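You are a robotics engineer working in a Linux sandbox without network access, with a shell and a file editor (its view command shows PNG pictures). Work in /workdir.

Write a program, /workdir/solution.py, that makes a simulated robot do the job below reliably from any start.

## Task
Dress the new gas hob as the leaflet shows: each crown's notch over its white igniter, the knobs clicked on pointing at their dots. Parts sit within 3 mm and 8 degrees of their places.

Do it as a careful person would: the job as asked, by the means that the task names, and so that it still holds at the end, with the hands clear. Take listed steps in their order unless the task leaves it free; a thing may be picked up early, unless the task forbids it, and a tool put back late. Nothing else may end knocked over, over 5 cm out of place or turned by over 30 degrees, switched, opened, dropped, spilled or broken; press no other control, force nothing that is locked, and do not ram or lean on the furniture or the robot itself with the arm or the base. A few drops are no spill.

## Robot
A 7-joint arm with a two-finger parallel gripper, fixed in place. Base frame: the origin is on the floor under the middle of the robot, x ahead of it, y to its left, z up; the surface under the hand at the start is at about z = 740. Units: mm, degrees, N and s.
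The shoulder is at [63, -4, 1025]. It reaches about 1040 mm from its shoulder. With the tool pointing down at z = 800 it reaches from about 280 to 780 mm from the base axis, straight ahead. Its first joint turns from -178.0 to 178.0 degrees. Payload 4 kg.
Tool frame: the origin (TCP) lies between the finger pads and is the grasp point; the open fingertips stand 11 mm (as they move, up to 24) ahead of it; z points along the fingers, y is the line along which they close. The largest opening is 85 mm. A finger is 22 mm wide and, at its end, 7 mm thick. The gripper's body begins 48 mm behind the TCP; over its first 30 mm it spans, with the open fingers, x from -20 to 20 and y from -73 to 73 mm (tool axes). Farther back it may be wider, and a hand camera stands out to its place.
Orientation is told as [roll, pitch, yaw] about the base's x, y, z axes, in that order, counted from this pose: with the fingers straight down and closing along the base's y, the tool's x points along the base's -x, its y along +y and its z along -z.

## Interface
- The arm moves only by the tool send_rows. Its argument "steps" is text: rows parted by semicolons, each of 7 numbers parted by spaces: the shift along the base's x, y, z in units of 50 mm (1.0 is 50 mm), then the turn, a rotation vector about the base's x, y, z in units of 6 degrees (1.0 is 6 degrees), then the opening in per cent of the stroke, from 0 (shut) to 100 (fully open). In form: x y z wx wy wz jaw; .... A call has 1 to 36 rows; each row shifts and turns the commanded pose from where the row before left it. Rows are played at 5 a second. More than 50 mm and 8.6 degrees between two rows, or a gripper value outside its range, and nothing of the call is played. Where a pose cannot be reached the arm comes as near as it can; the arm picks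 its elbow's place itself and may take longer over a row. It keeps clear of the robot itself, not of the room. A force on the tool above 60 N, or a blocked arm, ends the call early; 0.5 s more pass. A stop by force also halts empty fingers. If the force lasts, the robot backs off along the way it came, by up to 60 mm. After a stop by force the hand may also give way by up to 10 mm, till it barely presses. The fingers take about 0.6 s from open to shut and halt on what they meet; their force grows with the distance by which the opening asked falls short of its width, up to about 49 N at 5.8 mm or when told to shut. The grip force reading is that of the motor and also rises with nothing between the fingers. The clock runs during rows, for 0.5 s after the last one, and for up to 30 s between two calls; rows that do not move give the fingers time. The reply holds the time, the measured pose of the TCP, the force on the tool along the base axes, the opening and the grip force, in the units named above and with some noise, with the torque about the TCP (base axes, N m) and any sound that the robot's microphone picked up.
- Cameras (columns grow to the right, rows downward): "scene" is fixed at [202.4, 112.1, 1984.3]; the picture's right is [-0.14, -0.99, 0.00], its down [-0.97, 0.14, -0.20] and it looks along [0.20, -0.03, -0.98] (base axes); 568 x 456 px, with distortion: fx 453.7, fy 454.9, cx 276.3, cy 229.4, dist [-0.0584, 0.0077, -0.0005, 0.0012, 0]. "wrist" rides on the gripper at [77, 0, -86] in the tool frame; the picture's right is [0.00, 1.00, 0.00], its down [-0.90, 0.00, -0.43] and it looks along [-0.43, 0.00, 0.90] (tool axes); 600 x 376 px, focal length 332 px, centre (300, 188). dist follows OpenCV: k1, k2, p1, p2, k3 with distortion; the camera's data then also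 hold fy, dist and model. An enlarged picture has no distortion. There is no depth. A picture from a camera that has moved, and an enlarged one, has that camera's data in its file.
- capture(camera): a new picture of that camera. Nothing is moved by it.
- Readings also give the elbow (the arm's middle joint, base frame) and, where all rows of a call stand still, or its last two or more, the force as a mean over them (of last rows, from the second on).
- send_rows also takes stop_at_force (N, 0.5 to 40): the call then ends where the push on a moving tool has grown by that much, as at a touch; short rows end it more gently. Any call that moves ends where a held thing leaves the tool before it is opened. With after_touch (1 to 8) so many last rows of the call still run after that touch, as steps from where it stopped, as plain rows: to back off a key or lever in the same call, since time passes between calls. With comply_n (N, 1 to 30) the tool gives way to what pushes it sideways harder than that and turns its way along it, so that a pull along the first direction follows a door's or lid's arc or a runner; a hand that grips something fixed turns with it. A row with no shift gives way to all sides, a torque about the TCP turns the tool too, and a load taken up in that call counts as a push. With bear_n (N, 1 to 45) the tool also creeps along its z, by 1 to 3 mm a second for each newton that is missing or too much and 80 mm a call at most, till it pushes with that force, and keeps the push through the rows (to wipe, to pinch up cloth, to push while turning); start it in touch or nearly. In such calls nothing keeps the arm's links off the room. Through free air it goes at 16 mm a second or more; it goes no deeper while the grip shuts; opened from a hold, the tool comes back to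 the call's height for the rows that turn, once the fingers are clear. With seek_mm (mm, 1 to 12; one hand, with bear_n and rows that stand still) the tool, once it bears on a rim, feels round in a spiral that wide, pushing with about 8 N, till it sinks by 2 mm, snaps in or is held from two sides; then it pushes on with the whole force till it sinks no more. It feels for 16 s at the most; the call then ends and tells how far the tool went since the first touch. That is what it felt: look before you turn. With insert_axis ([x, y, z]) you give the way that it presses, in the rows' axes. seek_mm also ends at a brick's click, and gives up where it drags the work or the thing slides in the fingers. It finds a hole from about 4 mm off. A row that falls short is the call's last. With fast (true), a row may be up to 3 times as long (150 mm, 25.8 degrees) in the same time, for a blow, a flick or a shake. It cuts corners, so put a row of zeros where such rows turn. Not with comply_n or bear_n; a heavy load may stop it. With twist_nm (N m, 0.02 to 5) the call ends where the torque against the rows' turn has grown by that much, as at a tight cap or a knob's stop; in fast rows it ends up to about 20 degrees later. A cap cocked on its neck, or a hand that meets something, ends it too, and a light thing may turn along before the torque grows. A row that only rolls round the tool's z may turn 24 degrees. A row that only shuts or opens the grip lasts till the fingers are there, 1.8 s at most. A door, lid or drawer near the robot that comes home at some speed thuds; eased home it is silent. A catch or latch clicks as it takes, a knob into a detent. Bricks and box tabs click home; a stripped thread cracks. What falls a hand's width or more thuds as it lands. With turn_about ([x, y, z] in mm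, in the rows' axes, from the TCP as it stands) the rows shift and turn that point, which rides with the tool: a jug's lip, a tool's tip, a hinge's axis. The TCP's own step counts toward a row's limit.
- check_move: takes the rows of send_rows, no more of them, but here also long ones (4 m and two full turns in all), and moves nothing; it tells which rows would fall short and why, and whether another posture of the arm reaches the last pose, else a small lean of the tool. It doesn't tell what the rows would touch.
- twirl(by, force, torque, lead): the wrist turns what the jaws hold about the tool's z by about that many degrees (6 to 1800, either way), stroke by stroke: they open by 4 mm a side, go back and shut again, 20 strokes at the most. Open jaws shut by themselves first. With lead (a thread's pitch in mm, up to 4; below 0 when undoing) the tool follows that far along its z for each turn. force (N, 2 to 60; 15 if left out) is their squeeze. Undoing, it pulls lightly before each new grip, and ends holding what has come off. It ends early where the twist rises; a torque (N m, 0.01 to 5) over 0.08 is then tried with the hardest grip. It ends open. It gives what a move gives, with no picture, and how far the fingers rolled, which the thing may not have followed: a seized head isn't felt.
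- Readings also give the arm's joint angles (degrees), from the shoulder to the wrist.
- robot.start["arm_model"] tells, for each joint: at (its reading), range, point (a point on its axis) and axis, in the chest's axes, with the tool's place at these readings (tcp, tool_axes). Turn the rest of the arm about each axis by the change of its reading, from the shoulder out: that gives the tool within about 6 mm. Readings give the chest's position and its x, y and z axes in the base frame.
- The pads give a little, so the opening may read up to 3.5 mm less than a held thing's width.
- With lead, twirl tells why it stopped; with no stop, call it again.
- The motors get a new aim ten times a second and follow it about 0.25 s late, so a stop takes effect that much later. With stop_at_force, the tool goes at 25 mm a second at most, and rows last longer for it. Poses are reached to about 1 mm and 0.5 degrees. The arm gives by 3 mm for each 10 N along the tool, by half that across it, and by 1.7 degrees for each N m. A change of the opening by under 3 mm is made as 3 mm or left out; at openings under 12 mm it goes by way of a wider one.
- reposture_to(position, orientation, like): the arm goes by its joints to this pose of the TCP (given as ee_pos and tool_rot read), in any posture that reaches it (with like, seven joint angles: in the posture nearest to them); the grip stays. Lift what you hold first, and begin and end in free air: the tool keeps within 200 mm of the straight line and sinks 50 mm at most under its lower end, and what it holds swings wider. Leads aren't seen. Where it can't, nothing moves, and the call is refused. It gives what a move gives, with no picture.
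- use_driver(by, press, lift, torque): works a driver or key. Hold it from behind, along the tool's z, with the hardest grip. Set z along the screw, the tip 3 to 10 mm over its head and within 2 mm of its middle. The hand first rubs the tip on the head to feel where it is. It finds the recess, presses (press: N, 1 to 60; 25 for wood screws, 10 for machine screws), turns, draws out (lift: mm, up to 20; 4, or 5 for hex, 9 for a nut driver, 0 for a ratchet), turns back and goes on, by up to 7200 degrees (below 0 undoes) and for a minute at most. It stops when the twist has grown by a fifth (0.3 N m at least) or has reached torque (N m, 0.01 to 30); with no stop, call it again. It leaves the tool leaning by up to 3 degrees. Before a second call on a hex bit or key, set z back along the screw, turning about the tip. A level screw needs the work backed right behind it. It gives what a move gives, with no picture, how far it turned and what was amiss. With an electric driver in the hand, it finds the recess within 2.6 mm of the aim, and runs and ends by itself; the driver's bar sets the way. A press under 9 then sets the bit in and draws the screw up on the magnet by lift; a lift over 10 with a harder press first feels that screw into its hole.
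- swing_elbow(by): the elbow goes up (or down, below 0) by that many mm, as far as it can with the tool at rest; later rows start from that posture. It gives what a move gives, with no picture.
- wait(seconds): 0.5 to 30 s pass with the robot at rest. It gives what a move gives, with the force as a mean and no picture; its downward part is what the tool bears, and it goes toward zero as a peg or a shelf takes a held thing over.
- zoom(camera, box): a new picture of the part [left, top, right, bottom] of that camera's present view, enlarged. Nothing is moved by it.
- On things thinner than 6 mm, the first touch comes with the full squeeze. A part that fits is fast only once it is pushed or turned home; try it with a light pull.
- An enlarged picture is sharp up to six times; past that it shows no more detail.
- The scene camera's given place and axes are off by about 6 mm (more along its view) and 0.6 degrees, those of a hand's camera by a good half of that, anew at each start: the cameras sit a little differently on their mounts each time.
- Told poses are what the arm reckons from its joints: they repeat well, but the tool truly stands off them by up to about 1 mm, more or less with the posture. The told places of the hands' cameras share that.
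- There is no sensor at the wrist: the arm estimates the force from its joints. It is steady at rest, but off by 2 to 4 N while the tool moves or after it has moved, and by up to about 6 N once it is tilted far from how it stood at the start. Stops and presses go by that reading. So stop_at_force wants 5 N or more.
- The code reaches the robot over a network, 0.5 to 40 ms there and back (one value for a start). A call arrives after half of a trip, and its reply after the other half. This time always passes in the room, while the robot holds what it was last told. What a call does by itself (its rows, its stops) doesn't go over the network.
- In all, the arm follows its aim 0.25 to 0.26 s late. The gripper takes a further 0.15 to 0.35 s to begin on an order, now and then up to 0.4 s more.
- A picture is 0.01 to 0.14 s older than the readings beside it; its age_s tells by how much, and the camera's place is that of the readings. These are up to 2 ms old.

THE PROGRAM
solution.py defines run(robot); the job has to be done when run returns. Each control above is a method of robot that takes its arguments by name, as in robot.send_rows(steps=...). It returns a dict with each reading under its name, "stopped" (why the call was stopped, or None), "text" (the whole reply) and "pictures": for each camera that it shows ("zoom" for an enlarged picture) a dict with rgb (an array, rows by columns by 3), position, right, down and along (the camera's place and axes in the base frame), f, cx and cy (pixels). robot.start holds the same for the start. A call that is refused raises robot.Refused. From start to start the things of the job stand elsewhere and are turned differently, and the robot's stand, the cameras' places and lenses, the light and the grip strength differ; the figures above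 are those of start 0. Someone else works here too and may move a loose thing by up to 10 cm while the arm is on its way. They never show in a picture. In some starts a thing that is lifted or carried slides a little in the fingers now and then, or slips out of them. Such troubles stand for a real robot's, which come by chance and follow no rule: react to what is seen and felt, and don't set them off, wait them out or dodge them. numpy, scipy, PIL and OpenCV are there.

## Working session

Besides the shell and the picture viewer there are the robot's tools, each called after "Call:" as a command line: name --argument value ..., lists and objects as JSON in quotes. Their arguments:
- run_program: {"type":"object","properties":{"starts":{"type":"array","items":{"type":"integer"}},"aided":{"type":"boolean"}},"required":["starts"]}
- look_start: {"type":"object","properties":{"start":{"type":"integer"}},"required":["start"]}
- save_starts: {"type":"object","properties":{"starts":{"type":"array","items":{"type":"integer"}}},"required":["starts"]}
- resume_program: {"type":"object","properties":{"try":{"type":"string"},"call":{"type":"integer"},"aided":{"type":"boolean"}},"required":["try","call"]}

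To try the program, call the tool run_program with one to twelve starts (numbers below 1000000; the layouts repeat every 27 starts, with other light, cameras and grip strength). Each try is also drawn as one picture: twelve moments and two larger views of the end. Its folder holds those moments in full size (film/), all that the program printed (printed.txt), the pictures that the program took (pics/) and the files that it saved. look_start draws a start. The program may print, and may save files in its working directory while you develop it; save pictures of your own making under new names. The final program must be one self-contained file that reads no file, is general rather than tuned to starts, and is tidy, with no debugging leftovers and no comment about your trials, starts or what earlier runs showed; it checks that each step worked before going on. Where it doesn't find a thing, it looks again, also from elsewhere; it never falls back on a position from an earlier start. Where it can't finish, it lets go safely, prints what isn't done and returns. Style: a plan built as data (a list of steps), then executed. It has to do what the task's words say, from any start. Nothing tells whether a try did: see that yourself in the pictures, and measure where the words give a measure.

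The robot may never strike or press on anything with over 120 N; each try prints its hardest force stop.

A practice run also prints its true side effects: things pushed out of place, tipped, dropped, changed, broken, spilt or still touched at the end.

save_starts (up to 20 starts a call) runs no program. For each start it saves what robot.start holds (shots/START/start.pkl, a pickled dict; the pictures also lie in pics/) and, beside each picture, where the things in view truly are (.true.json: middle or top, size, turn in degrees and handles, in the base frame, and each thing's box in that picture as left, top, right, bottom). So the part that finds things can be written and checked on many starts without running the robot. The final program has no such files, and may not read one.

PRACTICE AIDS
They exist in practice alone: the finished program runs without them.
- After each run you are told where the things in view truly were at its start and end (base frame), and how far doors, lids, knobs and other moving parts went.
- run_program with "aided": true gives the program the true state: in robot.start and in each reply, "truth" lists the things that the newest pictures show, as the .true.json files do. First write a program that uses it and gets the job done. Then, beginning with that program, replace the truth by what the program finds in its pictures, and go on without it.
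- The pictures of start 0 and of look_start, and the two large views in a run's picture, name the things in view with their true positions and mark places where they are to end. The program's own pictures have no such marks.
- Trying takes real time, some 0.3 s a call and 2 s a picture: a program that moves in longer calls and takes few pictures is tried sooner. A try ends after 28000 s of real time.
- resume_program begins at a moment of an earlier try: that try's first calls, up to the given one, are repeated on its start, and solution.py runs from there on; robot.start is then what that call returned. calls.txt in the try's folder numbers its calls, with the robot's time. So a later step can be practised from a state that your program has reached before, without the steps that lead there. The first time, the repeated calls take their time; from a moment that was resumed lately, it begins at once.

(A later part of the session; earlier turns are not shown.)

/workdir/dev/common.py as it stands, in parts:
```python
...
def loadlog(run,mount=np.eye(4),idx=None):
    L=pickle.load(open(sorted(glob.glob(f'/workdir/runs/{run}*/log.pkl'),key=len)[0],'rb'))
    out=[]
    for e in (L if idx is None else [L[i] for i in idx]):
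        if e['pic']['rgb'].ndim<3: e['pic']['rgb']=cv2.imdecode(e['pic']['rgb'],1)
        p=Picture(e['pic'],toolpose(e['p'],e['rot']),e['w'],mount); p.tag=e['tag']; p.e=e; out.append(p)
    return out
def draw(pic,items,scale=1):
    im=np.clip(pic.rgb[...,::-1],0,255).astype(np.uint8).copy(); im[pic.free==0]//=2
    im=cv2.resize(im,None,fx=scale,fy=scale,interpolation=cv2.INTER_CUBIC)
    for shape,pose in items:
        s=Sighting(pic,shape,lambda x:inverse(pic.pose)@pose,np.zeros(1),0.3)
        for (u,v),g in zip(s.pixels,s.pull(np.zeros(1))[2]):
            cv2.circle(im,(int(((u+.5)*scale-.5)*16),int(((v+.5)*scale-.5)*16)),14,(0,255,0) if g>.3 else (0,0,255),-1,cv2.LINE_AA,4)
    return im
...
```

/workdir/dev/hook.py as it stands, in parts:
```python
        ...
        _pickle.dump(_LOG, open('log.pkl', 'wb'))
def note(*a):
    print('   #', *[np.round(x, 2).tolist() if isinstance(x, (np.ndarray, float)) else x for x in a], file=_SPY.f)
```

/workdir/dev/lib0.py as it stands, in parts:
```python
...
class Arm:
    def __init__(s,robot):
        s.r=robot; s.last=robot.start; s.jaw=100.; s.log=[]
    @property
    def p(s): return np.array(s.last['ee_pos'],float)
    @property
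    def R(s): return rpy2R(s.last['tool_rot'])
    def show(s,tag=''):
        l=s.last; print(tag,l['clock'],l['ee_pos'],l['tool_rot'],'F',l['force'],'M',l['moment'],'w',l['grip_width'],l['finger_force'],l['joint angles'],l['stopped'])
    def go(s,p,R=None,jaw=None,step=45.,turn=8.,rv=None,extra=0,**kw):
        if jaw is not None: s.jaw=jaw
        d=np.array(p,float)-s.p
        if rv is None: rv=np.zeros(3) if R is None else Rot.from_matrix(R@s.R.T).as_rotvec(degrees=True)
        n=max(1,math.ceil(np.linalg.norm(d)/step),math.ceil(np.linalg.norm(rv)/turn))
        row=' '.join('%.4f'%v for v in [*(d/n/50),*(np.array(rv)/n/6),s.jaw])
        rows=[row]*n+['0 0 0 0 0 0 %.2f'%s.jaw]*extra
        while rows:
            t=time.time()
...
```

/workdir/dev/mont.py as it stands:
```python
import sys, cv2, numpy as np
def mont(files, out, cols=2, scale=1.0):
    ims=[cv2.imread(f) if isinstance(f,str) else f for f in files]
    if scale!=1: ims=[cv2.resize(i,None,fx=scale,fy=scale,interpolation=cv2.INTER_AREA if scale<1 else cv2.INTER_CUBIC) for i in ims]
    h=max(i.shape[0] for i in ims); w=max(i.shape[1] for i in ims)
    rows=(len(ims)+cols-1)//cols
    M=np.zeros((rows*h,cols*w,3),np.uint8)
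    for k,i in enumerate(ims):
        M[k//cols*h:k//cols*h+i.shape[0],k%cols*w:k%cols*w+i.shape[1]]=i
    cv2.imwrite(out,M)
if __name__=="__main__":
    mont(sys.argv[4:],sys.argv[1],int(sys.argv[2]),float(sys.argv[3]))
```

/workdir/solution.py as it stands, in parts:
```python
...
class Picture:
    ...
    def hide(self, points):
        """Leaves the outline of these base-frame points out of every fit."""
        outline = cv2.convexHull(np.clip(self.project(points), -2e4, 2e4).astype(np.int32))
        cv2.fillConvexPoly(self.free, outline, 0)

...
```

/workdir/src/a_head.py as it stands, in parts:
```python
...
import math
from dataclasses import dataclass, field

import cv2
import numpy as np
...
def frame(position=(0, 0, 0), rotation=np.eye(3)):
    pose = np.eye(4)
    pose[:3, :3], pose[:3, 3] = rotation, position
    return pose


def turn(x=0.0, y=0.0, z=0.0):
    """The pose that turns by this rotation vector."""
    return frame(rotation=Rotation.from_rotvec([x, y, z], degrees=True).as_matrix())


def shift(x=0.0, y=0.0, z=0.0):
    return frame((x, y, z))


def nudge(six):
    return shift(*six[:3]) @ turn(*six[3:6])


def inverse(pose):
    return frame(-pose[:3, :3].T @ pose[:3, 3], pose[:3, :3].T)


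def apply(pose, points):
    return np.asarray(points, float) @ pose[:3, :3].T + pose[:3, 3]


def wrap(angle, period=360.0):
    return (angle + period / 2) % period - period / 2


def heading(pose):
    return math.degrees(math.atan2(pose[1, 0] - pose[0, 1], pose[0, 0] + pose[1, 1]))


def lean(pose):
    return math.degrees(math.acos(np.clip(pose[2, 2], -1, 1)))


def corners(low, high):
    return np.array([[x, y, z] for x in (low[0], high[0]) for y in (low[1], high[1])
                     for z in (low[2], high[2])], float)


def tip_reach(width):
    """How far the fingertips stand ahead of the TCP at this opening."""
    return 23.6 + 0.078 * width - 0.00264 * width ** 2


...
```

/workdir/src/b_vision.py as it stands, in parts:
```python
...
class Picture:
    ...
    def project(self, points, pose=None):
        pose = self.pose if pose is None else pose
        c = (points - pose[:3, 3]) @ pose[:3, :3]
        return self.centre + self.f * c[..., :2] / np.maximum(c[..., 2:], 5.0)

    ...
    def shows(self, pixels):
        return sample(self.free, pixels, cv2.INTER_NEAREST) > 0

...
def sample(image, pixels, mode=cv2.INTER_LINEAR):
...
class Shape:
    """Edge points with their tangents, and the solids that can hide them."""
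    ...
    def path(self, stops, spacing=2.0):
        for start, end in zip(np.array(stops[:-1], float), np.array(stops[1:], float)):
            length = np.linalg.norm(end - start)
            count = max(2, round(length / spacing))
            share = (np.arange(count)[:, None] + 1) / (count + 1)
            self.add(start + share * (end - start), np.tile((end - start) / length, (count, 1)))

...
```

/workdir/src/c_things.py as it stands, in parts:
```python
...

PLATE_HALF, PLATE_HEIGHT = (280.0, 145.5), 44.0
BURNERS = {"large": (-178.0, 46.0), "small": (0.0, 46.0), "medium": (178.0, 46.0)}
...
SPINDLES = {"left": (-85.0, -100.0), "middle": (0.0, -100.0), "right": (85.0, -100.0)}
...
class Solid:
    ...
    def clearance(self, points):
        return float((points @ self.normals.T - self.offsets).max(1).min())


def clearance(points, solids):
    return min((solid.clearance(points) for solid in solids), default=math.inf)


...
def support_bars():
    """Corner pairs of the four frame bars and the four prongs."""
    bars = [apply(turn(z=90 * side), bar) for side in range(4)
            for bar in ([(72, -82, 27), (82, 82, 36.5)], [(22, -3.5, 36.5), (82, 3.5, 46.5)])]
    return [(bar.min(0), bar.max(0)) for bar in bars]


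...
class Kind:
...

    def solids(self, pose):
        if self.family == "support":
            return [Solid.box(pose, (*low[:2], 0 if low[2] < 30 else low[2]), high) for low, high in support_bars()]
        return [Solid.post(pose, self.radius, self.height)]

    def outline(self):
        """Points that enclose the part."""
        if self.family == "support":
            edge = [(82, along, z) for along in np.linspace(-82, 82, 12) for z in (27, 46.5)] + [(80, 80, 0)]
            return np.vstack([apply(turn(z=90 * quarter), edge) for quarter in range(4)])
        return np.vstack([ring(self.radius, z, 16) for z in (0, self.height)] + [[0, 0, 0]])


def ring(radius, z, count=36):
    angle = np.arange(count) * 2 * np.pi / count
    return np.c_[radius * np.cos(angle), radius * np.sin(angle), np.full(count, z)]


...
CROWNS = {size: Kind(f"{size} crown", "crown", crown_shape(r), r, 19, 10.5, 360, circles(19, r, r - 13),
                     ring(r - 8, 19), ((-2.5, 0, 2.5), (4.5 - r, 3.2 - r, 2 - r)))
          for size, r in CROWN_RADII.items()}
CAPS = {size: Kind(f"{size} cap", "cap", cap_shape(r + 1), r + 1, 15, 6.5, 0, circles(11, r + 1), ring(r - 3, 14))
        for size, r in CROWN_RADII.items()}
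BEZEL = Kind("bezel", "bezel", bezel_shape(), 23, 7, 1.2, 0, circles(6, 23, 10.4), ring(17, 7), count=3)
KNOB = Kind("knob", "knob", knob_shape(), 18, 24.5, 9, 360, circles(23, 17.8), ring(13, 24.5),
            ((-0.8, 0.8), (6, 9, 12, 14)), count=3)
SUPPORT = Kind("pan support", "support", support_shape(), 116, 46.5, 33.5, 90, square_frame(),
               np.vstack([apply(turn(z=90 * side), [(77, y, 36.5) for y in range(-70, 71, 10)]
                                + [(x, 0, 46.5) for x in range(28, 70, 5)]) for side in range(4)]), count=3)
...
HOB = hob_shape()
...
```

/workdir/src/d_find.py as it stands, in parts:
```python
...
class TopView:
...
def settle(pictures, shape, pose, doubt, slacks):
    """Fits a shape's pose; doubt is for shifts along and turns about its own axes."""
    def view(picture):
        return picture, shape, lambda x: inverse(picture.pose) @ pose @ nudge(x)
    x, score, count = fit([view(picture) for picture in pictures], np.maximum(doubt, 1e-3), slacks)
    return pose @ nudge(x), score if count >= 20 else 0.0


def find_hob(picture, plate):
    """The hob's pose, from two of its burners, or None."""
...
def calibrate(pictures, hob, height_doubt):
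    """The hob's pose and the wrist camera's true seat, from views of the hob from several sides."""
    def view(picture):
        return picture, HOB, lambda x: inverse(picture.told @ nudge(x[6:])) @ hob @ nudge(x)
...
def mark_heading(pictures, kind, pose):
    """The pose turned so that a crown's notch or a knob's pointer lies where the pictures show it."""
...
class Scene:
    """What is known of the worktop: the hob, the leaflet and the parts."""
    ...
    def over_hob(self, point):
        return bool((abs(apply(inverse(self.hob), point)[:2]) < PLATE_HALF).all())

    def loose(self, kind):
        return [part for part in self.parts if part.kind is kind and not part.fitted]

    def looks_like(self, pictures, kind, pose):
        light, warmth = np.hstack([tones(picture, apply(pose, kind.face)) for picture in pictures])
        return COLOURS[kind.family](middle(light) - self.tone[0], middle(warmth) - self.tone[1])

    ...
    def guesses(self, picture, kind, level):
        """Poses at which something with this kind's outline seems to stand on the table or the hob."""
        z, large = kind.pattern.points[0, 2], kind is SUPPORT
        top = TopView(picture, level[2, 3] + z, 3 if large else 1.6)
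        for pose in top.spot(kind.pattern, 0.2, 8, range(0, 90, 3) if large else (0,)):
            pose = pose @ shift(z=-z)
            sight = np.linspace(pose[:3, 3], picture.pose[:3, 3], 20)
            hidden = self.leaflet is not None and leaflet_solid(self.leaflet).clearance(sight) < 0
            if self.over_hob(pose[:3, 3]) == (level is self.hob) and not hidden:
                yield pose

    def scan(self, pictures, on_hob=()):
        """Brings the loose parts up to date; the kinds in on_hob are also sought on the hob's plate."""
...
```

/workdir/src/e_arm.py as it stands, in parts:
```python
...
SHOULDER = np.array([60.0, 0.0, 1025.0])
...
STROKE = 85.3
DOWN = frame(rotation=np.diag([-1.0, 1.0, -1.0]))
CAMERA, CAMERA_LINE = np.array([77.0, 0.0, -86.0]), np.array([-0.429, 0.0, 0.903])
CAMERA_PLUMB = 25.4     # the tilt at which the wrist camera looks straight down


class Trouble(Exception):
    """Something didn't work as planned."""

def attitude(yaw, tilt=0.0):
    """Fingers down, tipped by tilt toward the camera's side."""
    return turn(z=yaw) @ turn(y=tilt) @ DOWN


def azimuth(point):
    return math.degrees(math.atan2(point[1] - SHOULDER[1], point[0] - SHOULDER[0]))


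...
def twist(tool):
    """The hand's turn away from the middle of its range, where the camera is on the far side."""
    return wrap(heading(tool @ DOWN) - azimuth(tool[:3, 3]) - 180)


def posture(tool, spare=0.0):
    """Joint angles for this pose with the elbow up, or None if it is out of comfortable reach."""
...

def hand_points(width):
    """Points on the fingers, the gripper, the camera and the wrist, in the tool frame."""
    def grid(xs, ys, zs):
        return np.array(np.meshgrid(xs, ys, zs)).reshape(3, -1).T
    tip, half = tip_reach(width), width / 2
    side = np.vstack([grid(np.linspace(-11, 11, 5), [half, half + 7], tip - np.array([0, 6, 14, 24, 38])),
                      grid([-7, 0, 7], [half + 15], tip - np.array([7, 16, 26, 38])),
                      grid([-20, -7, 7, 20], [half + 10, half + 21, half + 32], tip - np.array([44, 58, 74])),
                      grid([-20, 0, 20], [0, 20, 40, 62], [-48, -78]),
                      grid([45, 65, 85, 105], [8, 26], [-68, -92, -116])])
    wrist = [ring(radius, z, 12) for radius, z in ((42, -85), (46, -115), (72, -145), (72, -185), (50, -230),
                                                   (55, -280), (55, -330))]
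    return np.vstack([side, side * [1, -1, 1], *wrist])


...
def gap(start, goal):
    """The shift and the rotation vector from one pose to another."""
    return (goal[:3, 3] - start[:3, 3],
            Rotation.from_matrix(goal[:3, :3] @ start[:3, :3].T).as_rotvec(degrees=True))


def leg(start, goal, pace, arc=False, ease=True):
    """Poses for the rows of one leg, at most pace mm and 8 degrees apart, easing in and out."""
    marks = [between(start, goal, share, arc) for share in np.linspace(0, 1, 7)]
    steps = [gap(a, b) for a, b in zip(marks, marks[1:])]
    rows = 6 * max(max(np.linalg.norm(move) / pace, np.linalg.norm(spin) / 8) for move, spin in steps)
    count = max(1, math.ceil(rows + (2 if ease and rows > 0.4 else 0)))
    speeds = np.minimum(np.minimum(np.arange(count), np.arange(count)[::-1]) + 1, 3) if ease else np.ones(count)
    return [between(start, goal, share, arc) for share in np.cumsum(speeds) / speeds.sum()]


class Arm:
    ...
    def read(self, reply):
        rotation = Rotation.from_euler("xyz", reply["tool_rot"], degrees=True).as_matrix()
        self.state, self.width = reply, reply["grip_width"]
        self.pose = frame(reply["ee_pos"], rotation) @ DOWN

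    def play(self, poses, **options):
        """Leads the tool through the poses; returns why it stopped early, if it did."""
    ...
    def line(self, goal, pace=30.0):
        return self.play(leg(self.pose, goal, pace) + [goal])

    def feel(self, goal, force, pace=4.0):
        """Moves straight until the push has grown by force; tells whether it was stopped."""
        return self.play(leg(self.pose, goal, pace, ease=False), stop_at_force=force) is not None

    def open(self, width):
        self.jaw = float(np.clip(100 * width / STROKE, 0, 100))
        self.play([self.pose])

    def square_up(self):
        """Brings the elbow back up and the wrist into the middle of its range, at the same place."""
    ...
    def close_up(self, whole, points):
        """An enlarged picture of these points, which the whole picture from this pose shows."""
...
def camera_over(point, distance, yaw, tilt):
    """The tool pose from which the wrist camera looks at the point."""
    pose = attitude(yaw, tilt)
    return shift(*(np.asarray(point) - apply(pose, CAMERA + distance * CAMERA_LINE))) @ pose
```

```bash
cd /workdir; python - <<'E'
p='src/d_find.py'; s=open(p).read()
s=s.replace("""            if self.over_hob(pose[:3, 3]) == (level is self.hob) and not hidden:
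""","""            burner = min(math.dist(apply(inverse(self.hob), pose[:3, 3])[:2], at) for at in BURNERS.values()) < 15
            if self.over_hob(pose[:3, 3]) == (level is self.hob) and not hidden and not burner:
""")
open(p,'w').write(s)
p='src/c_things.py'; s=open(p).read()
s=s.replace('''    def solids(self, pose):
        if self.family == "support":''','''    @property
    def width(self):
        """Its width between the fingers; a pan support is held by a prong."""
        return 7.0 if self.family == "support" else 2 * self.radius

    def solids(self, pose):
        if self.family == "support":''')
s=s.replace('''def ring(radius''','''    def lumps(self):
        """Groups of points whose outlines together cover the part in a picture."""
        if self.family == "support":
            return [corners(low - 2, high + 2) for low, high in support_bars()]
        return [np.vstack([ring(self.radius + 1.5, z, 24) for z in (self.hold_above - 2, self.height + 1)])]


def ring(radius''').replace('''[[0, 0, 0]])


    def lumps''','''[[0, 0, 0]])

    def lumps''')
open(p,'w').write(s)
E
cat > src/f_grip.py <<'E'


# ---------------------------------------------------------------- choosing grips and ways

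RISE = 65.0     # the hand comes down onto a part, and leaves it, over this height
PARKING = [shift(x, y) for x, y in ((205, -95), (-205, -95), (89, 46), (-89, 46))]


@dataclass(eq=False)
class Grip:
    """A way to hold a part: the tool's yaw and tilt in the part's frame."""
    kind: Kind
    yaw: float
    tilt: float

    @property
    def opening(self):
        return self.kind.width + (20 if self.kind is SUPPORT else 13)

    @cached_property
    def tool(self):
        """The tool's pose in the part's frame; a tilted pad's low corner just passes the part's axis."""
        angle, tip = math.radians(self.tilt), tip_reach(self.kind.width)
        if self.kind is SUPPORT:
            corner, short = 0.0, 34.0
        else:
            corner, short = 11.0, min(11 * math.cos(angle), 1.2 / max(math.tan(angle), 1e-6))
        return (turn(z=self.yaw) @ shift(short, 0, self.kind.hold_above) @ attitude(0, self.tilt)
                @ shift(corner, 0, -tip))


def grips(kind, heading_now):
    """All grips on a part, leaving out those with a finger on a crown's notch."""
    if kind is SUPPORT:
        yaws = range(0, 360, 90)
    else:
        yaws = [yaw for yaw in np.arange(0, 360, 10) - (0 if kind.mark else heading_now)
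                if kind.family != "crown" or abs(wrap(yaw, 180)) > 35]
    return [Grip(kind, yaw, tilt) for tilt in (0, 8, 16, 24, 32, 40, 48) for yaw in yaws]


def strain(tool, opening, solids):
    """How awkward it is to bring the hand straight down to this pose; infinite if it can't be done."""
    joints = posture(tool, 8)
    if joints is None or posture(shift(z=RISE) @ tool, 2) is None:
        return math.inf
    hand = apply(tool, hand_points(opening))
    room = clearance(np.vstack([hand, hand + [0, 0, 6], hand + [0, 0, 25]]), solids)
    if room < 1:
        return math.inf
    return abs(twist(tool)) / 12 + abs(joints[4]) / 15 + max(0, 14 - room) ** 2 / 3


def least(options, floor, cost):
    """The option with the lowest cost, and that cost; floor(option) is a cheap lower bound."""
    best = (None, math.inf)
    for option in sorted(options, key=floor):
        if floor(option) >= best[1]:
            break
        best = min(best, (option, cost(option)), key=lambda pair: pair[1])
    return best


def best_landing(kind, tool_in_part, places, solids):
    """The easiest of the part's equivalent poses at these places, and its strain."""
    opening = kind.width + 10
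    poses = [place @ turn(z=yaw) for place, period in places for yaw in np.arange(0, 360, period or 15)]
    return least(poses, lambda pose: abs(twist(pose @ tool_in_part)) / 12,
                 lambda pose: strain(pose @ tool_in_part, opening, solids))


def best_grip(part, places, solids, landing_solids, steepest):
    """The easiest grip that lifts the part and sets it down at one of the places, and its cost."""
    def floor(grip):
        return grip.tilt / 2 + abs(twist(part.pose @ grip.tool)) / 12

    def cost(grip):
        lifting = grip.tilt / 2 + strain(part.pose @ grip.tool, grip.opening, solids)
        return lifting + (lifting < math.inf and best_landing(part.kind, grip.tool, places, landing_solids)[1])
    return least([grip for grip in grips(part.kind, heading(part.pose)) if grip.tilt <= steepest], floor, cost)


def route(start, goal, body, solids, pace):
    """Row poses from start to goal: directly, or else up, across and down, as low as is clear."""
    low, fallback = max(start[2, 3], goal[2, 3]), None
    for top in [None, *np.arange(low, max(low + 1, 1250), 20)]:
        up, over = (pose if top is None else shift(z=top - pose[2, 3]) @ pose for pose in (start, goal))
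        across = leg(up, over, 12, arc=True, ease=False)
        ends = min(clearance(apply(pose, body), solids) for pose in (start, goal))
        margin = min(16, max(8, ends - 1))
        if all(clearance(apply(pose, body), solids) > margin for pose in across):
            poses = leg(start, up, pace) + leg(up, over, pace, arc=True) + leg(over, goal, pace) + [goal]
            if all(posture(pose) is not None for pose in across[1::3]):
                return poses
            fallback = fallback or poses
    if fallback is None:
        raise Trouble("there is no clear way")
    return fallback


def viewpoint(point, distance, solids, twists=(0, 30, -30, 60, -60), tilts=(25, 33, 41, 49, 57, 15)):
    """A reachable, free tool pose from which the camera looks at the point, or None."""
    for turned, tilt in itertools.product(twists, tilts):
        tool = camera_over(point, distance, azimuth(point) + 180 + turned, tilt)
        if posture(tool, 6) is not None and clearance(apply(tool, hand_points(STROKE)), solids) > 25:
            return tool
    return None
E
cat > src/g_job.py <<'E'


# ---------------------------------------------------------------- the job

@dataclass(eq=False)
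class Seat:
    """A part's place in the hob's frame, and the height above it at which the part first meets the hob."""
    kind: Kind
    pose: np.ndarray
    mouth: float
    part: Part = None


class Fitter:
    def __init__(self, robot):
        self.arm, self.scene = Arm(robot), None
        self.held, self.hold = None, None       # the part in the hand and its pose in the tool frame

    # ---- moving and looking

    def travel(self, goal):
        arm = self.arm
        body = hand_points(max(arm.width, arm.jaw * STROKE / 100))
        if self.held:
            body = np.vstack([body, apply(self.hold, self.held.kind.outline())])
        solids = self.scene.solids(self.held) if self.scene else []
        stopped = arm.play(route(arm.pose, goal, body, solids, 30 if self.held else 46))
        self.check_hold()
        if stopped:
            raise Trouble(f"the arm was stopped on its way ({stopped})")

    def rise(self, height=RISE):
        self.arm.line(shift(z=height) @ self.arm.pose, 20)

    def look_at(self, point, distance, **choices):
        """A picture of the point from above, in a list that is empty if there is no way to take it."""
        tool = viewpoint(point, distance, self.scene.solids() if self.scene else [], **choices)
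        if tool is None:
            return []
        self.arm.jaw = 100.0
        self.travel(tool)
        self.arm.square_up()
        return [self.arm.picture()]

    def overview(self, hob, turned=0):
        """Pictures of the table left of, behind and right of the hob."""
        return [picture for x, y, tilt in ((-380, 130, 28), (0, 300, 38), (430, 70, 25))
                for picture in self.look_at(apply(hob, (x, y, -PLATE_HEIGHT)), 600, twists=(turned, 0),
                                            tilts=(tilt, 36, 44, 52))]

    def touch(self, point):
        """The height at which the shut fingertips meet the surface near this point."""
        arm, tool = self.arm, shift(*point) @ shift(z=tip_reach(0)) @ attitude(azimuth(point) + 180)
        arm.jaw = 0.0
        self.travel(shift(z=RISE) @ tool)
        arm.line(shift(z=18) @ tool)
        touched = arm.feel(shift(z=-12) @ tool, 7, 2.0)
        height = arm.pose[2, 3] - tip_reach(0) - 0.3
        self.rise(120)
        return height if touched else None

    def survey(self):
        """Finds the hob, the camera's true seat, the leaflet and the loose parts."""
        arm, hob = self.arm, None
        self.rise(max(0.0, 1120 - arm.pose[2, 3]))
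        arm.square_up()
        for out, swing in itertools.product((480, 600), (0, 35, -35, 70, -70, 105, -105)):
            for picture in self.look_at(apply(shift(*SHOULDER[:2]) @ turn(z=swing), (out, 0, TABLE)), 600):
                hob = find_hob(picture, TABLE + PLATE_HEIGHT)
            if hob is not None:
                break
        else:
            raise Trouble("the hob is nowhere to be seen")
        wide = self.overview(hob)
        near = [picture for turned, tilt in ((-85, 12), (0, 8), (85, 12))
                for picture in self.look_at(apply(hob, (0, 20, 0)), 350, twists=(turned,), tilts=(tilt, 0, 25))]
        hob, mount, score = calibrate(wide + near, hob, 10)
        if score < 0.4:
            raise Trouble("the hob's pictures don't agree")
        height = self.touch(apply(hob, (89, 46, 0)))
        if height is not None and abs(height - hob[2, 3]) < 4:
            hob, mount, _ = calibrate(wide + near, shift(z=height - hob[2, 3]) @ hob, 0.05)
        note('hob', hob[:3, 3], heading(hob), 'touch', height, 'mount', mount[:3, 3], score)
        arm.mount = mount
        for picture in wide:
            picture.pose = picture.told @ mount
        self.scene = Scene(hob, wide)
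        self.scene.scan(wide)
        note('parts', len(self.scene.parts), 'leaflet', self.scene.leaflet is not None)

    def search(self, kind, near=None):
        """Looks for a missing part: first around a point, then all over, from other sides too."""
        scene = self.scene
        sweeps = [lambda: self.look_at(near, 420)] if near is not None else []
        sweeps += [lambda turned=turned: self.overview(scene.hob, turned) + self.look_at(scene.hob[:3, 3], 480)
                   for turned in (0, 50, -50)]
        for sweep in sweeps:
            pictures = sweep()
            if pictures and any(part.kind is kind for part in scene.scan(pictures, [kind])):
                return
        if not scene.loose(kind):
            raise Trouble(f"no loose {kind.name} is to be seen")

    def sight(self, kind, pose, doubt, slacks):
        """Measures a part that is near this pose; returns its pose, the fit's score and the whole picture."""
        whole = self.arm.picture()
        close = self.arm.close_up(whole, apply(pose, kind.outline() * [1.25, 1.25, 1]))
        pose, score = settle([close], kind.shape, pose, doubt, slacks)
        if kind.mark:
            pose, evidence = mark_heading([close], kind, pose)
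            score *= evidence > 0.2
            pose, _ = settle([close], kind.shape, pose, (0.3, 0.3, 0.3, 0, 0, 4), (1, 0.5, 0.25))
        return pose, score * self.scene.looks_like([close], kind, pose), whole

    def hob_in(self, picture, *others):
        """The hob's pose as this picture shows it, which takes out the arm's own small errors."""
        for kind, pose in [(part.kind, part.pose) for part in self.scene.parts if part.fitted] + list(others):
            for lump in kind.lumps():
                picture.hide(apply(pose, lump))
        below = frame(picture.tool[:3, 3] * [1, 1, 0] + [0, 0, self.scene.hob[2, 3]])

        def place(x):
            return inverse(picture.pose) @ below @ nudge([*x[:3], 0, 0, x[3]]) @ inverse(below) @ self.scene.hob
        x, score, count = fit([(picture, HOB, place)], (0.8, 0.8, 0.3, 0.15), (1.2, 0.7, 0.4))
        note('   hob_in', x, score, count)
        return picture.pose @ place(x) if score > 0.4 and count > 40 else self.scene.hob

    # ---- handling

    def check_hold(self):
        if self.held and self.arm.width < self.held.kind.width - 4.5:
            part, self.held = self.held, None
            self.scene.parts.remove(part)
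            raise Lost(f"the {part.kind.name} slipped out of the fingers", (self.arm.pose @ self.hold)[:3, 3])

    def choose(self, seat):
        """The part to take, its grip, and whether it must first be parked to be gripped anew."""
        scene, options = self.scene, []
        for part in scene.loose(seat.kind):
            solids = scene.solids(part)
            grip, cost = best_grip(part, [(scene.hob @ seat.pose, seat.kind.period)], solids, solids[1:],
                                   STEEPEST[seat.kind.family])
            options.append((cost, part, grip, False))
            if grip is None:
                grip, cost = best_grip(part, self.free_parking(part), solids, solids[1:], 90)
                options.append((cost + 100, part, grip, True))
        cost, *choice = min(options, key=lambda option: option[0])
        if cost == math.inf:
            raise Trouble(f"the {seat.kind.name} can't be gripped where it lies")
        note('choose', seat.kind.name, choice[0].pose[:3, 3], heading(choice[0].pose), choice[1].yaw, choice[1].tilt, choice[2], cost)
        return choice

    def free_parking(self, part):
        solids = self.scene.solids(part)[1:]
        places = [self.scene.hob @ place for place in PARKING]
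        return [(place, 0) for place in places if clearance(apply(place, part.kind.outline()), solids) > 8]

    def pick(self, part, grip):
        arm, kind = self.arm, part.kind
        arm.jaw = 100 * grip.opening / STROKE
        self.travel(shift(z=RISE) @ part.pose @ grip.tool)
        pose, score, _ = self.sight(kind, part.pose, (3, 3, 0.5, 0, 0, 3 * (kind is SUPPORT)), (3, 1.5, 0.8, 0.4))
        note('pick sight', pose[:3, 3], heading(pose), score)
        if score < 0.4 or np.linalg.norm((pose - part.pose)[:3, 3]) > 8:
            self.scene.parts.remove(part)
            raise Lost(f"the {kind.name} is no longer where it was", part.pose[:3, 3])
        turned = abs(wrap(heading(pose) - heading(part.pose)))
        part.pose = pose
        if turned > 20:
            raise Trouble(f"the {kind.name} lies turned otherwise")
        tool = pose @ grip.tool
        arm.line(shift(z=kind.height - kind.hold_above + 16) @ tool)
        if arm.feel(tool, 8):
            if arm.pose[2, 3] - tool[2, 3] > 3:
                raise Trouble(f"the fingers met something above the {kind.name}")
            arm.line(shift(z=0.7) @ arm.pose)
        arm.open(0)
        note('gripped', arm.width, gap(arm.pose, tool))
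        if abs(arm.width + 1.5 - kind.width) > 3:
            arm.open(grip.opening)
            raise Trouble(f"the fingers didn't close on the {kind.name}")
        self.held, self.hold = part, inverse(arm.pose) @ pose
        self.hold[1, 3] = 0.0
        self.rise(40)
        self.check_hold()

    def measure_hold(self):
        """Finds how the part sits in the fingers; returns the hob's pose as seen in the same view."""
        kind, spin = self.held.kind, 4 * bool(self.held.kind.period)
        pose, score, whole = self.sight(kind, self.arm.pose @ self.hold, (3, 3, 2, 3, 3, spin), (3, 1.5, 0.8, 0.4, 0.25))
        note('   hold', gap(self.arm.pose @ self.hold, pose), score)
        if score < 0.35:
            raise Trouble(f"the {kind.name} can't be made out in the fingers")
        self.hold = inverse(self.arm.pose) @ pose
        return self.hob_in(whole, (kind, pose))

    def lower(self, place, period, mouth):
        """Sets the held part down on a place of the hob; returns how far above it the part stopped."""
        arm, scene, kind = self.arm, self.scene, self.held.kind
        landing, _ = best_landing(kind, inverse(self.hold), [(scene.hob @ place, period)], scene.solids(self.held)[1:])
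        if landing is None:
            raise Trouble(f"the {kind.name} can't be brought to its place in this grip")
        place = inverse(scene.hob) @ landing
        self.travel(shift(z=mouth + 22) @ landing @ inverse(self.hold))
        for _ in range(4):
            hob = self.measure_hold()
            goal = hob @ place @ inverse(self.hold)
            miss = inverse(hob @ place) @ arm.pose @ self.hold
            note('   miss', miss[:3, 3], heading(miss), lean(miss))
            if (np.hypot(*miss[:2, 3]) < 0.7 and miss[2, 3] < mouth + 8 and lean(miss) < 1.2
                    and (not period or abs(heading(miss)) < 0.6)):
                break
            arm.line(shift(z=mouth + 5) @ goal, 10)
            self.check_hold()
        arm.feel(shift(z=-4) @ goal, 12, 3)
        self.check_hold()
        self.held.pose = scene.hob @ place
        note('lowered', gap(goal, arm.pose), arm.state['force'])
        return (inverse(hob @ place) @ arm.pose @ self.hold)[2, 3]

    def let_go(self):
        part, self.held = self.held, None
        self.arm.open(part.kind.width + 12)
        self.rise()

    def click(self):
        arm = self.arm
        for _ in range(8):
            arm.play([shift(z=-3) @ arm.pose])
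            note('press', arm.pose[2, 3], (arm.pose @ self.hold)[2, 3] - self.scene.hob[2, 3], arm.state['force'], arm.state['text'][-200:])
            if arm.state['force'][2] > 48 or 'click' in arm.state['text']:
                break
        arm.play([shift(z=arm.state['force'][2] / 2.5) @ arm.pose])

    def attempt(self, seat):
        scene = self.scene
        if not scene.loose(seat.kind):
            self.search(seat.kind)
        part, _, _ = self.choose(seat)
        pictures = self.look_at(part.pose[:3, 3], 300)
        if pictures:
            scene.scan(pictures, [seat.kind] if scene.over_hob(part.pose[:3, 3]) else [])
        part, grip, park = self.choose(seat)
        self.pick(part, grip)
        if park:
            place, _ = best_landing(seat.kind, inverse(self.hold), self.free_parking(part), scene.solids(part)[1:])
            self.lower(inverse(scene.hob) @ place, 360, 3)
            self.let_go()
            return False
        short = self.lower(seat.pose, seat.kind.period, seat.mouth)
        if seat.kind is KNOB:
            self.click()
        self.let_go()
        pose, score, whole = self.sight(seat.kind, part.pose, (2, 2, 2, 2, 2, 3 * bool(seat.kind.period)), (2, 1, 0.5, 0.3))
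        miss = inverse(inverse(scene.hob) @ part.pose) @ inverse(self.hob_in(whole, (seat.kind, pose))) @ pose
        note('PLACED', seat.kind.name, short, miss[:3, 3], heading(miss), lean(miss), score)
        part.fitted, seat.part = True, part
        return True

    def fit(self, seat):
        for _ in range(6):
            try:
                if self.attempt(seat):
                    return
            except Trouble as trouble:
                print(trouble)
                note('TROUBLE', trouble)
                if self.held:
                    raise
                self.rise(40)
                if isinstance(trouble, Lost):
                    self.search(seat.kind, trouble.near)
        raise Trouble("it didn't work in six attempts")

    def withdraw(self):
        self.look_at(self.scene.hob[:3, 3], 450)


STEEPEST = {"crown": 24, "cap": 48, "bezel": 48, "knob": 8, "support": 48}
PLAN = [
    ("find the hob and its parts", Fitter.survey),
    *[(f"set the {size} crown on its burner, notch over the igniter", Fitter.fit, Seat(CROWNS[size], shift(*at, 1), 10))
      for size, at in BURNERS.items()],
    *[(f"lay the {size} cap on its crown", Fitter.fit, Seat(CAPS[size], shift(*at, 14), 6)) for size, at in BURNERS.items()],
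    *[(f"lay a bezel round the {side} spindle", Fitter.fit, Seat(BEZEL, shift(*at, 0), 8)) for side, at in SPINDLES.items()],
    *[(f"click a knob onto the {side} spindle, pointing at its dot", Fitter.fit, Seat(KNOB, shift(*at, 8), 13))
      for side, at in SPINDLES.items()],
    *[(f"stand a pan support over the {size} burner", Fitter.fit, Seat(SUPPORT, shift(*at, 0), 6))
      for size, at in BURNERS.items()],
    ("draw the hand back", Fitter.withdraw),
]


def run(robot):
    fitter = Fitter(robot)
    for number, (_, action, *arguments) in enumerate(PLAN):
        try:
            action(fitter, *arguments)
        except (Trouble, robot.Refused) as trouble:
            print(f"Stopped: {trouble}. Not done: " + "; ".join(step[0] for step in PLAN[number:]) + ".")
            return
    print("The hob is dressed.")
E
python - <<'E'
p='/workdir/src/a_head.py'; s=open(p).read()
s=s.replace("from dataclasses import dataclass, field\n","from dataclasses import dataclass\nfrom functools import cached_property, lru_cache\n"); open(p,'w').write(s)
p='/workdir/src/e_arm.py'; s=open(p).read()
s=s.replace('''def attitude(''','''class Lost(Trouble):
    """A part isn't where it was thought to be; it is likely near the given point."""

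    def __init__(self, text, near):
        super().__init__(text)
        self.near = near


def attitude(''')
s=s.replace("def hand_points(width):","@lru_cache\ndef hand_points(width):")
s=s.replace("CAMERA_PLUMB = 25.4     # the tilt at which the wrist camera looks straight down\n","")
s=s.replace('''    count = max(1, math.ceil(rows + (2 if ease and rows > 0.4 else 0)))
''','''    if rows < 1e-6:
        return []
    count = math.ceil(rows + (2 if ease and rows > 0.4 else 0))
''')
open(p,'w').write(s)
p='/workdir/src/c_things.py'; s=open(p).read()
s=s.replace("PLATE_HALF, PLATE_HEIGHT =","TABLE = 740.0       # about; the true height is measured\nPLATE_HALF, PLATE_HEIGHT =")
open(p,'w').write(s)
p='/workdir/dev/hook.py'; s=open(p).read()
s=s.replace("""def note(*a):
    print('   #', *[np.round(x, 2).tolist() if isinstance(x, (np.ndarray, float)) else x for x in a], file=_SPY.f)""","""def note(*a):
    print('   #', *[np.round(x, 2).tolist() if isinstance(x, (np.ndarray, float, tuple)) else x for x in a], file=_SPY.f)""")
open(p,'w').write(s)
E
cat > mk.sh <<'E'
cd /workdir; cat src/*.py dev/hook.py > solution.py; python -c "import solution"
E
sh mk.sh
```

```text
(no output)
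```

Call:
run_program --starts '[0]' --aided true

```text
start 0: the program ran to its end; ended at 103 s after 54 calls; force stops 0; side effects: gh crown small is still touched; picture: runs/012_start0/film.png
truly, at the start (base frame, mm): large burner crown middle [435.0, -342.0, 749.0], turned 12.0 degrees; small burner crown middle [453.0, -242.0, 749.0], turned 4.0 degrees; medium burner crown middle [306.0, -283.0, 749.0], turned 137.0 degrees; large burner cap middle [680.0, -299.0, 747.0], turned -166.0 degrees; small burner cap middle [349.0, -365.0, 747.0], turned 2.0 degrees; medium burner cap middle [464.0, -493.0, 747.0], turned 52.0 degrees; brass knob bezel middle [636.0, -57.0, 744.0], turned 65.0 degrees; brass knob bezel middle [683.0, 37.0, 744.0], turned 158.0 degrees; brass knob bezel middle [650.0, -202.0, 744.0], turned -13.0 degrees; pan support middle [402.0, 483.0, 763.0], turned 89.0 degrees; pan support middle [646.0, 522.0, 763.0], turned -19.0 degrees; pan support middle [716.0, 283.0, 763.0], turned 22.0 degrees; hob knob middle [706.0, -114.0, 752.0], turned 145.0 degrees; hob knob middle [559.0, -274.0, 752.0], turned -35.0 degrees; hob knob middle [631.0, -384.0, 752.0], turned 148.0 degrees; gas hob middle [441.0, 80.0, 772.0], turned -90.0 degrees
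truly, at the end (base frame, mm): large burner crown middle [487.0, 258.0, 799.0], turned -162.0 degrees; small burner crown middle [482.0, 80.0, 828.0], turned -91.0 degrees; medium burner crown middle [306.0, -283.0, 749.0], turned 137.0 degrees; large burner cap middle [680.0, -299.0, 747.0], turned -166.0 degrees; small burner cap middle [349.0, -365.0, 747.0], turned 2.0 degrees; medium burner cap middle [464.0, -493.0, 747.0], turned 52.0 degrees; brass knob bezel middle [636.0, -57.0, 744.0], turned 65.0 degrees; brass knob bezel middle [683.0, 37.0, 744.0], turned 158.0 degrees; brass knob bezel middle [650.0, -202.0, 744.0], turned -13.0 degrees; pan support middle [402.0, 483.0, 763.0], turned 89.0 degrees; pan support middle [646.0, 522.0, 763.0], turned -19.0 degrees; pan support middle [716.0, 283.0, 763.0], turned 22.0 degrees; hob knob middle [706.0, -114.0, 752.0], turned 145.0 degrees; hob knob middle [559.0, -274.0, 752.0], turned -35.0 degrees; hob knob middle [631.0, -384.0, 752.0], turned 148.0 degrees; gas hob middle [441.0, 80.0, 772.0], turned -90.0 degrees
the small crown can't be made out in the fingers
Stopped: the small crown can't be made out in the fingers. Not done: set the small crown on its burner, notch over the igniter; set the medium crown on its burner, notch over the igniter; lay the large cap on its crown; lay the small cap on its crown; lay the medium cap on its crown; lay a bezel round the left spindle; lay a bezel round the middle spindle; lay a bezel round the right spindle; click a knob onto the left spindle, pointing at its dot; click a knob onto the middle spindle, pointing at its dot; click a knob onto the right spindle, pointing at its dot; stand a pan support over the large burner; stand a pan support over the small burner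; stand a pan support over the medium burner; draw the hand back.
```

```bash
cd /workdir; tail -n +24 runs/012_start0/trace.txt | cut -c1-190; cat > dev/show.py <<'E'
from common import *
run=sys.argv[1]; idx=[int(i) for i in sys.argv[4:]]
P=loadlog(run,idx=idx)
mont([p.rgb[...,::-1].astype(np.uint8) for p in P],'/workdir/dev/a.png',int(sys.argv[2]),float(sys.argv[3]))
E
cd dev; python show.py 012 3 0.7 8 9 10 11 12 13 14 15 16 17 18 19
```

```text
   # parts 15 leaflet True
   # choose large crown [433.63, -342.45, 739.71] 12.0 230 0 False 45.59
23 56.5 send 11  [410.5, -321.8, 929.4] [-0.2, 25.1, 137.7] F [-0.1, 0.4, -2.2] w 85.1 q [-21, 17, 28, 118, -25, 23, 25]  
24 capture 7
   # choose large crown [434.26, -342.51, 739.71] 12.0 220 0 False 45.59
25 61.1 send 16  [434.8, -341.3, 832.4] [0.1, 0.4, -128.3] F [-0.2, 1.0, -1.5] w 77.3 q [-39, 40, 6, 91, -5, 49, 99]  
26 capture 8
27 zoom 9
   # pick sight [434.68, -342.49, 739.7] 11.75 0.81
28 62.7 send 5  [434.1, -341.0, 792.4] [-0.2, 0.2, -128.3] F [-0.6, 0.5, 0.7] w 77.3 q [-39, 44, 5, 93, -5, 44, 99]  
29 64.6 send 7 {'stop_at_force': 8} [435.5, -342.4, 768.4] [0.0, -0.2, -128.3] F [-0.6, -0.7, -0.3] w 77.3 q [-38, 46, 6, 94, -7, 41, 100]  
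30 66.4 send 1  [435.5, -342.5, 768.6] [0.0, -0.2, -128.3] F [-0.5, -1.0, -0.2] w 63.3 q [-38, 46, 6, 93, -7, 41, 100]  {'mean force': [-0.5, -0.86, -0.25]}
   # gripped 63.3 [[-0.82, 0.01, -0.62], [0.16, -0.12, 0.05]]
31 68.1 send 6  [435.0, -343.0, 808.4] [0.1, -0.2, -128.3] F [0.9, 1.4, -3.9] w 63.3 q [-38, 42, 6, 92, -6, 46, 99]  
32 74.5 send 29  [485.8, 257.0, 845.4] [0.3, -0.3, 130.4] F [-1.6, 0.7, -3.0] w 63.3 q [52, 41, 35, 93, -28, 55, -57]  
33 capture 10
34 zoom 11
   #    hold [[0.87, -0.0, -0.01], [0.51, -0.23, 69.38]] 0.72
   #    hob_in [0.24, -0.1, 0.07, 0.03] 0.65 533
   #    miss [0.54, 0.2, 31.65] 69.77 0.17
35 77.5 send 12  [486.0, 258.3, 828.8] [0.0, -0.1, 60.8] F [-1.3, 1.3, -1.1] w 63.3 q [61, 48, 52, 95, -43, 59, -115]  
36 capture 12
37 zoom 13
   #    hold [[-0.02, -0.03, 0.01], [-0.05, 0.09, 0.09]] 0.68
   #    hob_in [0.42, 0.22, 0.09, -0.0] 0.66 315
   #    miss [-0.4, 0.55, 15.22] 0.3 0.24
38 79.5 send 7 {'stop_at_force': 12} [485.8, 257.8, 819.7] [0.5, -0.3, 60.3] F [-1.3, 1.2, 0.2] w 63.3 q [60, 49, 51, 95, -44, 58, -114] stopped in row 7: the force on the tool changed by as
   # lowered [[0.64, 0.23, 6.18], [0.14, 0.16, -0.19]] [-1.3, 1.2, 0.2]
39 80.6 send 1  [485.8, 257.7, 819.6] [0.5, -0.3, 60.3] F [-1.2, 1.2, -0.4] w 75.8 q [60, 49, 51, 95, -44, 58, -114]  {'mean force': [-1.23, 1.16, -0.23]}
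40 82.5 send 7  [485.6, 257.1, 884.8] [0.3, 0.0, 60.3] F [-0.6, 0.8, -2.8] w 75.8 q [62, 43, 55, 91, -38, 66, -119]  
41 capture 14
42 zoom 15
   #    hob_in [0.32, 0.33, 0.12, 0.0] 0.68 544
   # PLACED large crown 6.18 [-0.28, -0.21, 4.55] 22.38 8.18 0.72
   # choose small crown [452.57, -242.34, 739.71] 0.0 270 0 False 49.13
43 86.8 send 15  [425.6, -225.8, 928.6] [0.0, 25.1, 148.2] F [1.2, 0.9, -0.9] w 84.7 q [-22, 11, 11, 126, -8, 18, 8]  
44 capture 16
   # choose small crown [452.64, -242.86, 739.71] 3.0 260 0 False 49.39
45 91.8 send 18  [453.5, -241.9, 837.2] [-0.3, -0.1, -96.9] F [-0.2, 0.1, -1.0] w 57.0 q [-44, 37, -18, 100, 15, 46, 101]  
46 capture 17
47 zoom 18
   # pick sight [452.86, -242.55, 739.81] 4.36 0.78
48 93.4 send 5  [451.9, -241.9, 796.3] [-0.2, -0.1, -95.7] F [-0.6, 1.1, -0.4] w 57.0 q [-43, 41, -17, 102, 18, 40, 101]  
49 95.5 send 7 {'stop_at_force': 8} [452.4, -242.6, 772.5] [0.2, 0.4, -95.7] F [-0.1, 0.7, -2.0] w 57.0 q [-43, 43, -16, 103, 18, 37, 100]  
50 97.1 send 1  [452.9, -242.9, 772.6] [0.2, 0.3, -95.7] F [-0.5, 0.6, -2.3] w 43.7 q [-43, 43, -16, 102, 18, 37, 100]  {'mean force': [-0.34, 0.73, -2.19]}
   # gripped 43.7 [[-0.04, 0.35, -0.37], [-0.28, 0.23, 0.06]]
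51 98.8 send 6  [452.5, -243.0, 813.1] [0.2, 0.2, -95.7] F [-0.5, 0.3, -3.7] w 43.7 q [-44, 39, -18, 101, 17, 42, 102]  
52 103.2 send 19  [485.0, 79.7, 849.0] [0.3, 0.1, 170.3] F [-1.1, -0.6, -2.4] w 43.3 q [15, 31, 6, 106, -4, 44, -16]  
53 capture 19
54 zoom 20
   #    hold [[-3.68, 0.76, 1.97], [-1.82, 2.56, -72.15]] 0.0
   # TROUBLE the small crown can't be made out in the fingers
```

View /workdir/dev/a.png

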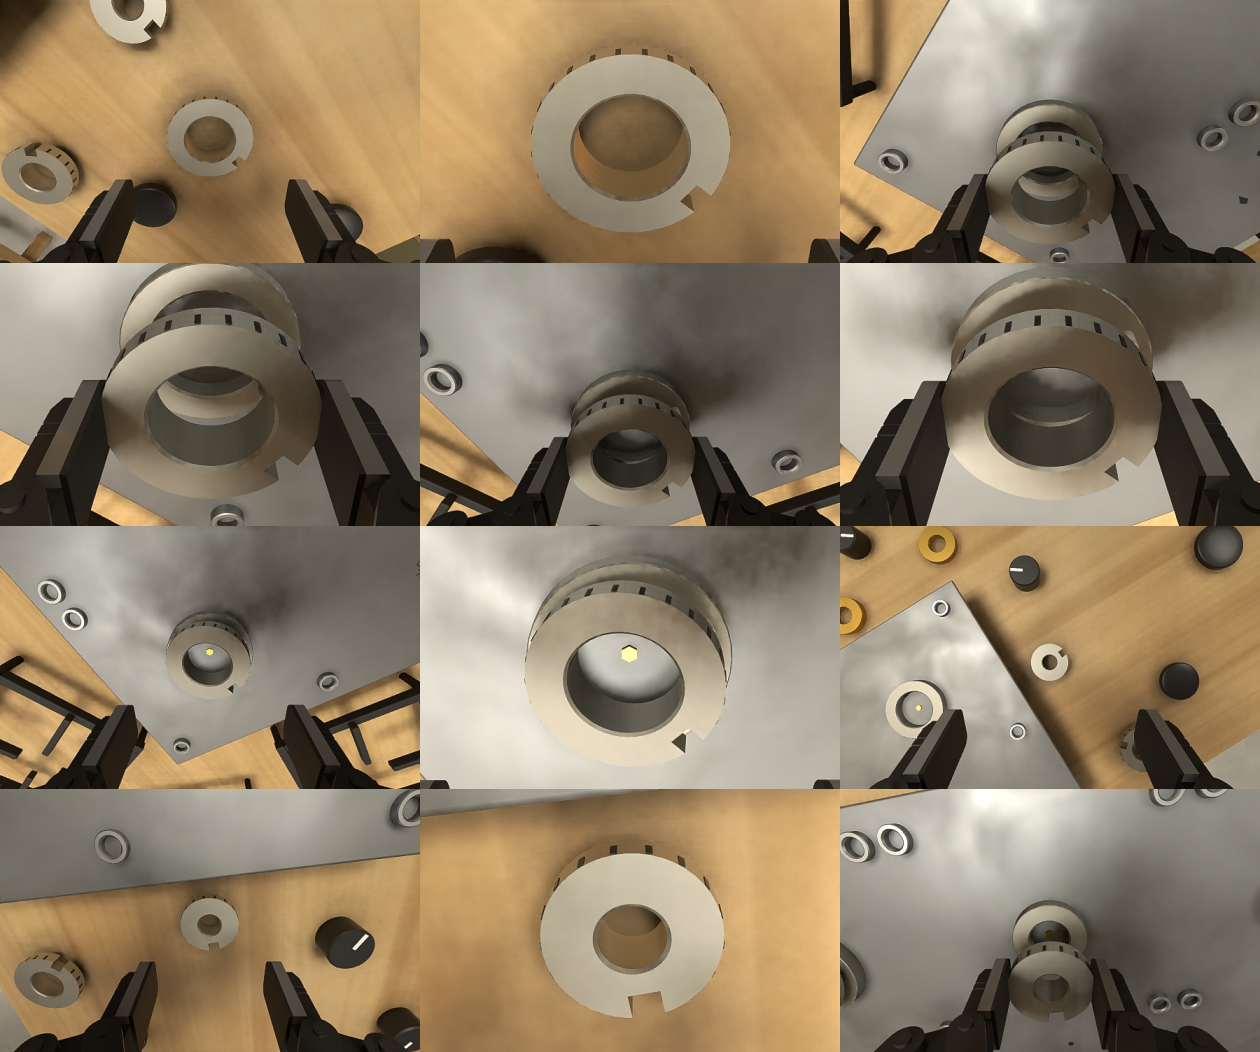

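```bash
cd /workdir/dev; cat > m10.py <<'E'
from common import *
P=loadlog('012',idx=[9,11,13,15,18,20])
def mark_shape(kind):
    s=Shape(); n=kind.shape
    r=kind.radius; rim, root = -math.sqrt(r ** 2 - 16), 6.3 - r
    s.path([(4, rim, 19), (4, root, 19), (-4, root, 19), (-4, rim, 19)], 0.6); return s
G=[(CROWNS['large'],(434.7,-342.5,739.7)),(CROWNS['large'],None),(CROWNS['large'],None),(CROWNS['large'],(486,258,790)),(CROWNS['small'],(452.9,-242.5,739.8)),(CROWNS['small'],None)]
D=pickle.load(open('cal.pkl','rb')); m=D['011_start0'][1]
ims=[]
for p,(k,c) in zip(P,G):
    p.pose=p.told@m
    if c is None: c=p.tool[:3,3]-[0,0,tip_reach(k.width)+10.5]
    pose,s=settle([p],k.shape,shift(*c),(3,3,2,3,3,0),(3,1.5,.8,.4,.25))
    ms=mark_shape(k); sc=[]
    yaws=np.arange(0,360,1.5)
    for y in yaws:
        q=pose@turn(z=y); px=p.project(apply(q,ms.points)); run=p.project(apply(q,ms.points+.1*ms.tangents))-px
        nn=run[:,::-1]*[1,-1]/np.linalg.norm(run,axis=1,keepdims=True)
        w=0.35*p.f/np.linalg.norm(p.pose[:3,3]-pose[:3,3])
        across=np.linalg.norm(sample(p.log,px+w*nn)-sample(p.log,px-w*nn),axis=1)/1.73
        t=nn[:,::-1]*[1,-1]
        along=np.linalg.norm(sample(p.log,px+w*t)-sample(p.log,px-w*t),axis=1)/1.73
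        sc.append((np.tanh((across-along)/0.05)*p.shows(px)).mean())
    sc=np.array(sc); b=sc.argmax(); far=abs(wrap(yaws-yaws[b]))>25
    print(k.name,round(s,2),pose[:3,3]-c,round(lean(pose),1),'yaw',wrap(yaws[b]+heading(pose)),round(sc[b],2),'next',round(sc[far].max(),2),'tool',heading(p.tool@DOWN), p.f)
    ims.append(draw(p,[(k.shape,pose@turn(z=yaws[b]))]))
mont(ims,'a.png',2,1)
E
python m10.py
```

```text
large crown 0.72 [-0.48 -0.23  0.07] 0.3 yaw 11.999999941634997 0.92 next 0.03 tool -128.3003490673568 763.0
large crown 0.66 [-0.22 -0.22 -0.57] 0.2 yaw -89.99999992187026 0.64 next 0.25 tool 130.4007854017521 562.2
large crown 0.67 [ 0.53 -0.36 -0.52] 0.2 yaw -159.00000007464268 0.74 next 0.16 tool 60.79999999999998 562.2
large crown 0.72 [-0.53 -0.29 -0.29] 8.6 yaw -162.00000005704527 0.6 next 0.1 tool 60.300000000000004 789.9
small crown 0.71 [-0.28 -0.4   0.22] 0.1 yaw 4.500000013246392 0.9 next 0.17 tool -96.90026180005238 1048.8
small crown 0.67 [-4.3  -0.14  2.29] 3.2 yaw -89.99999997934134 0.79 next 0.21 tool 170.29973819994765 765.7
```

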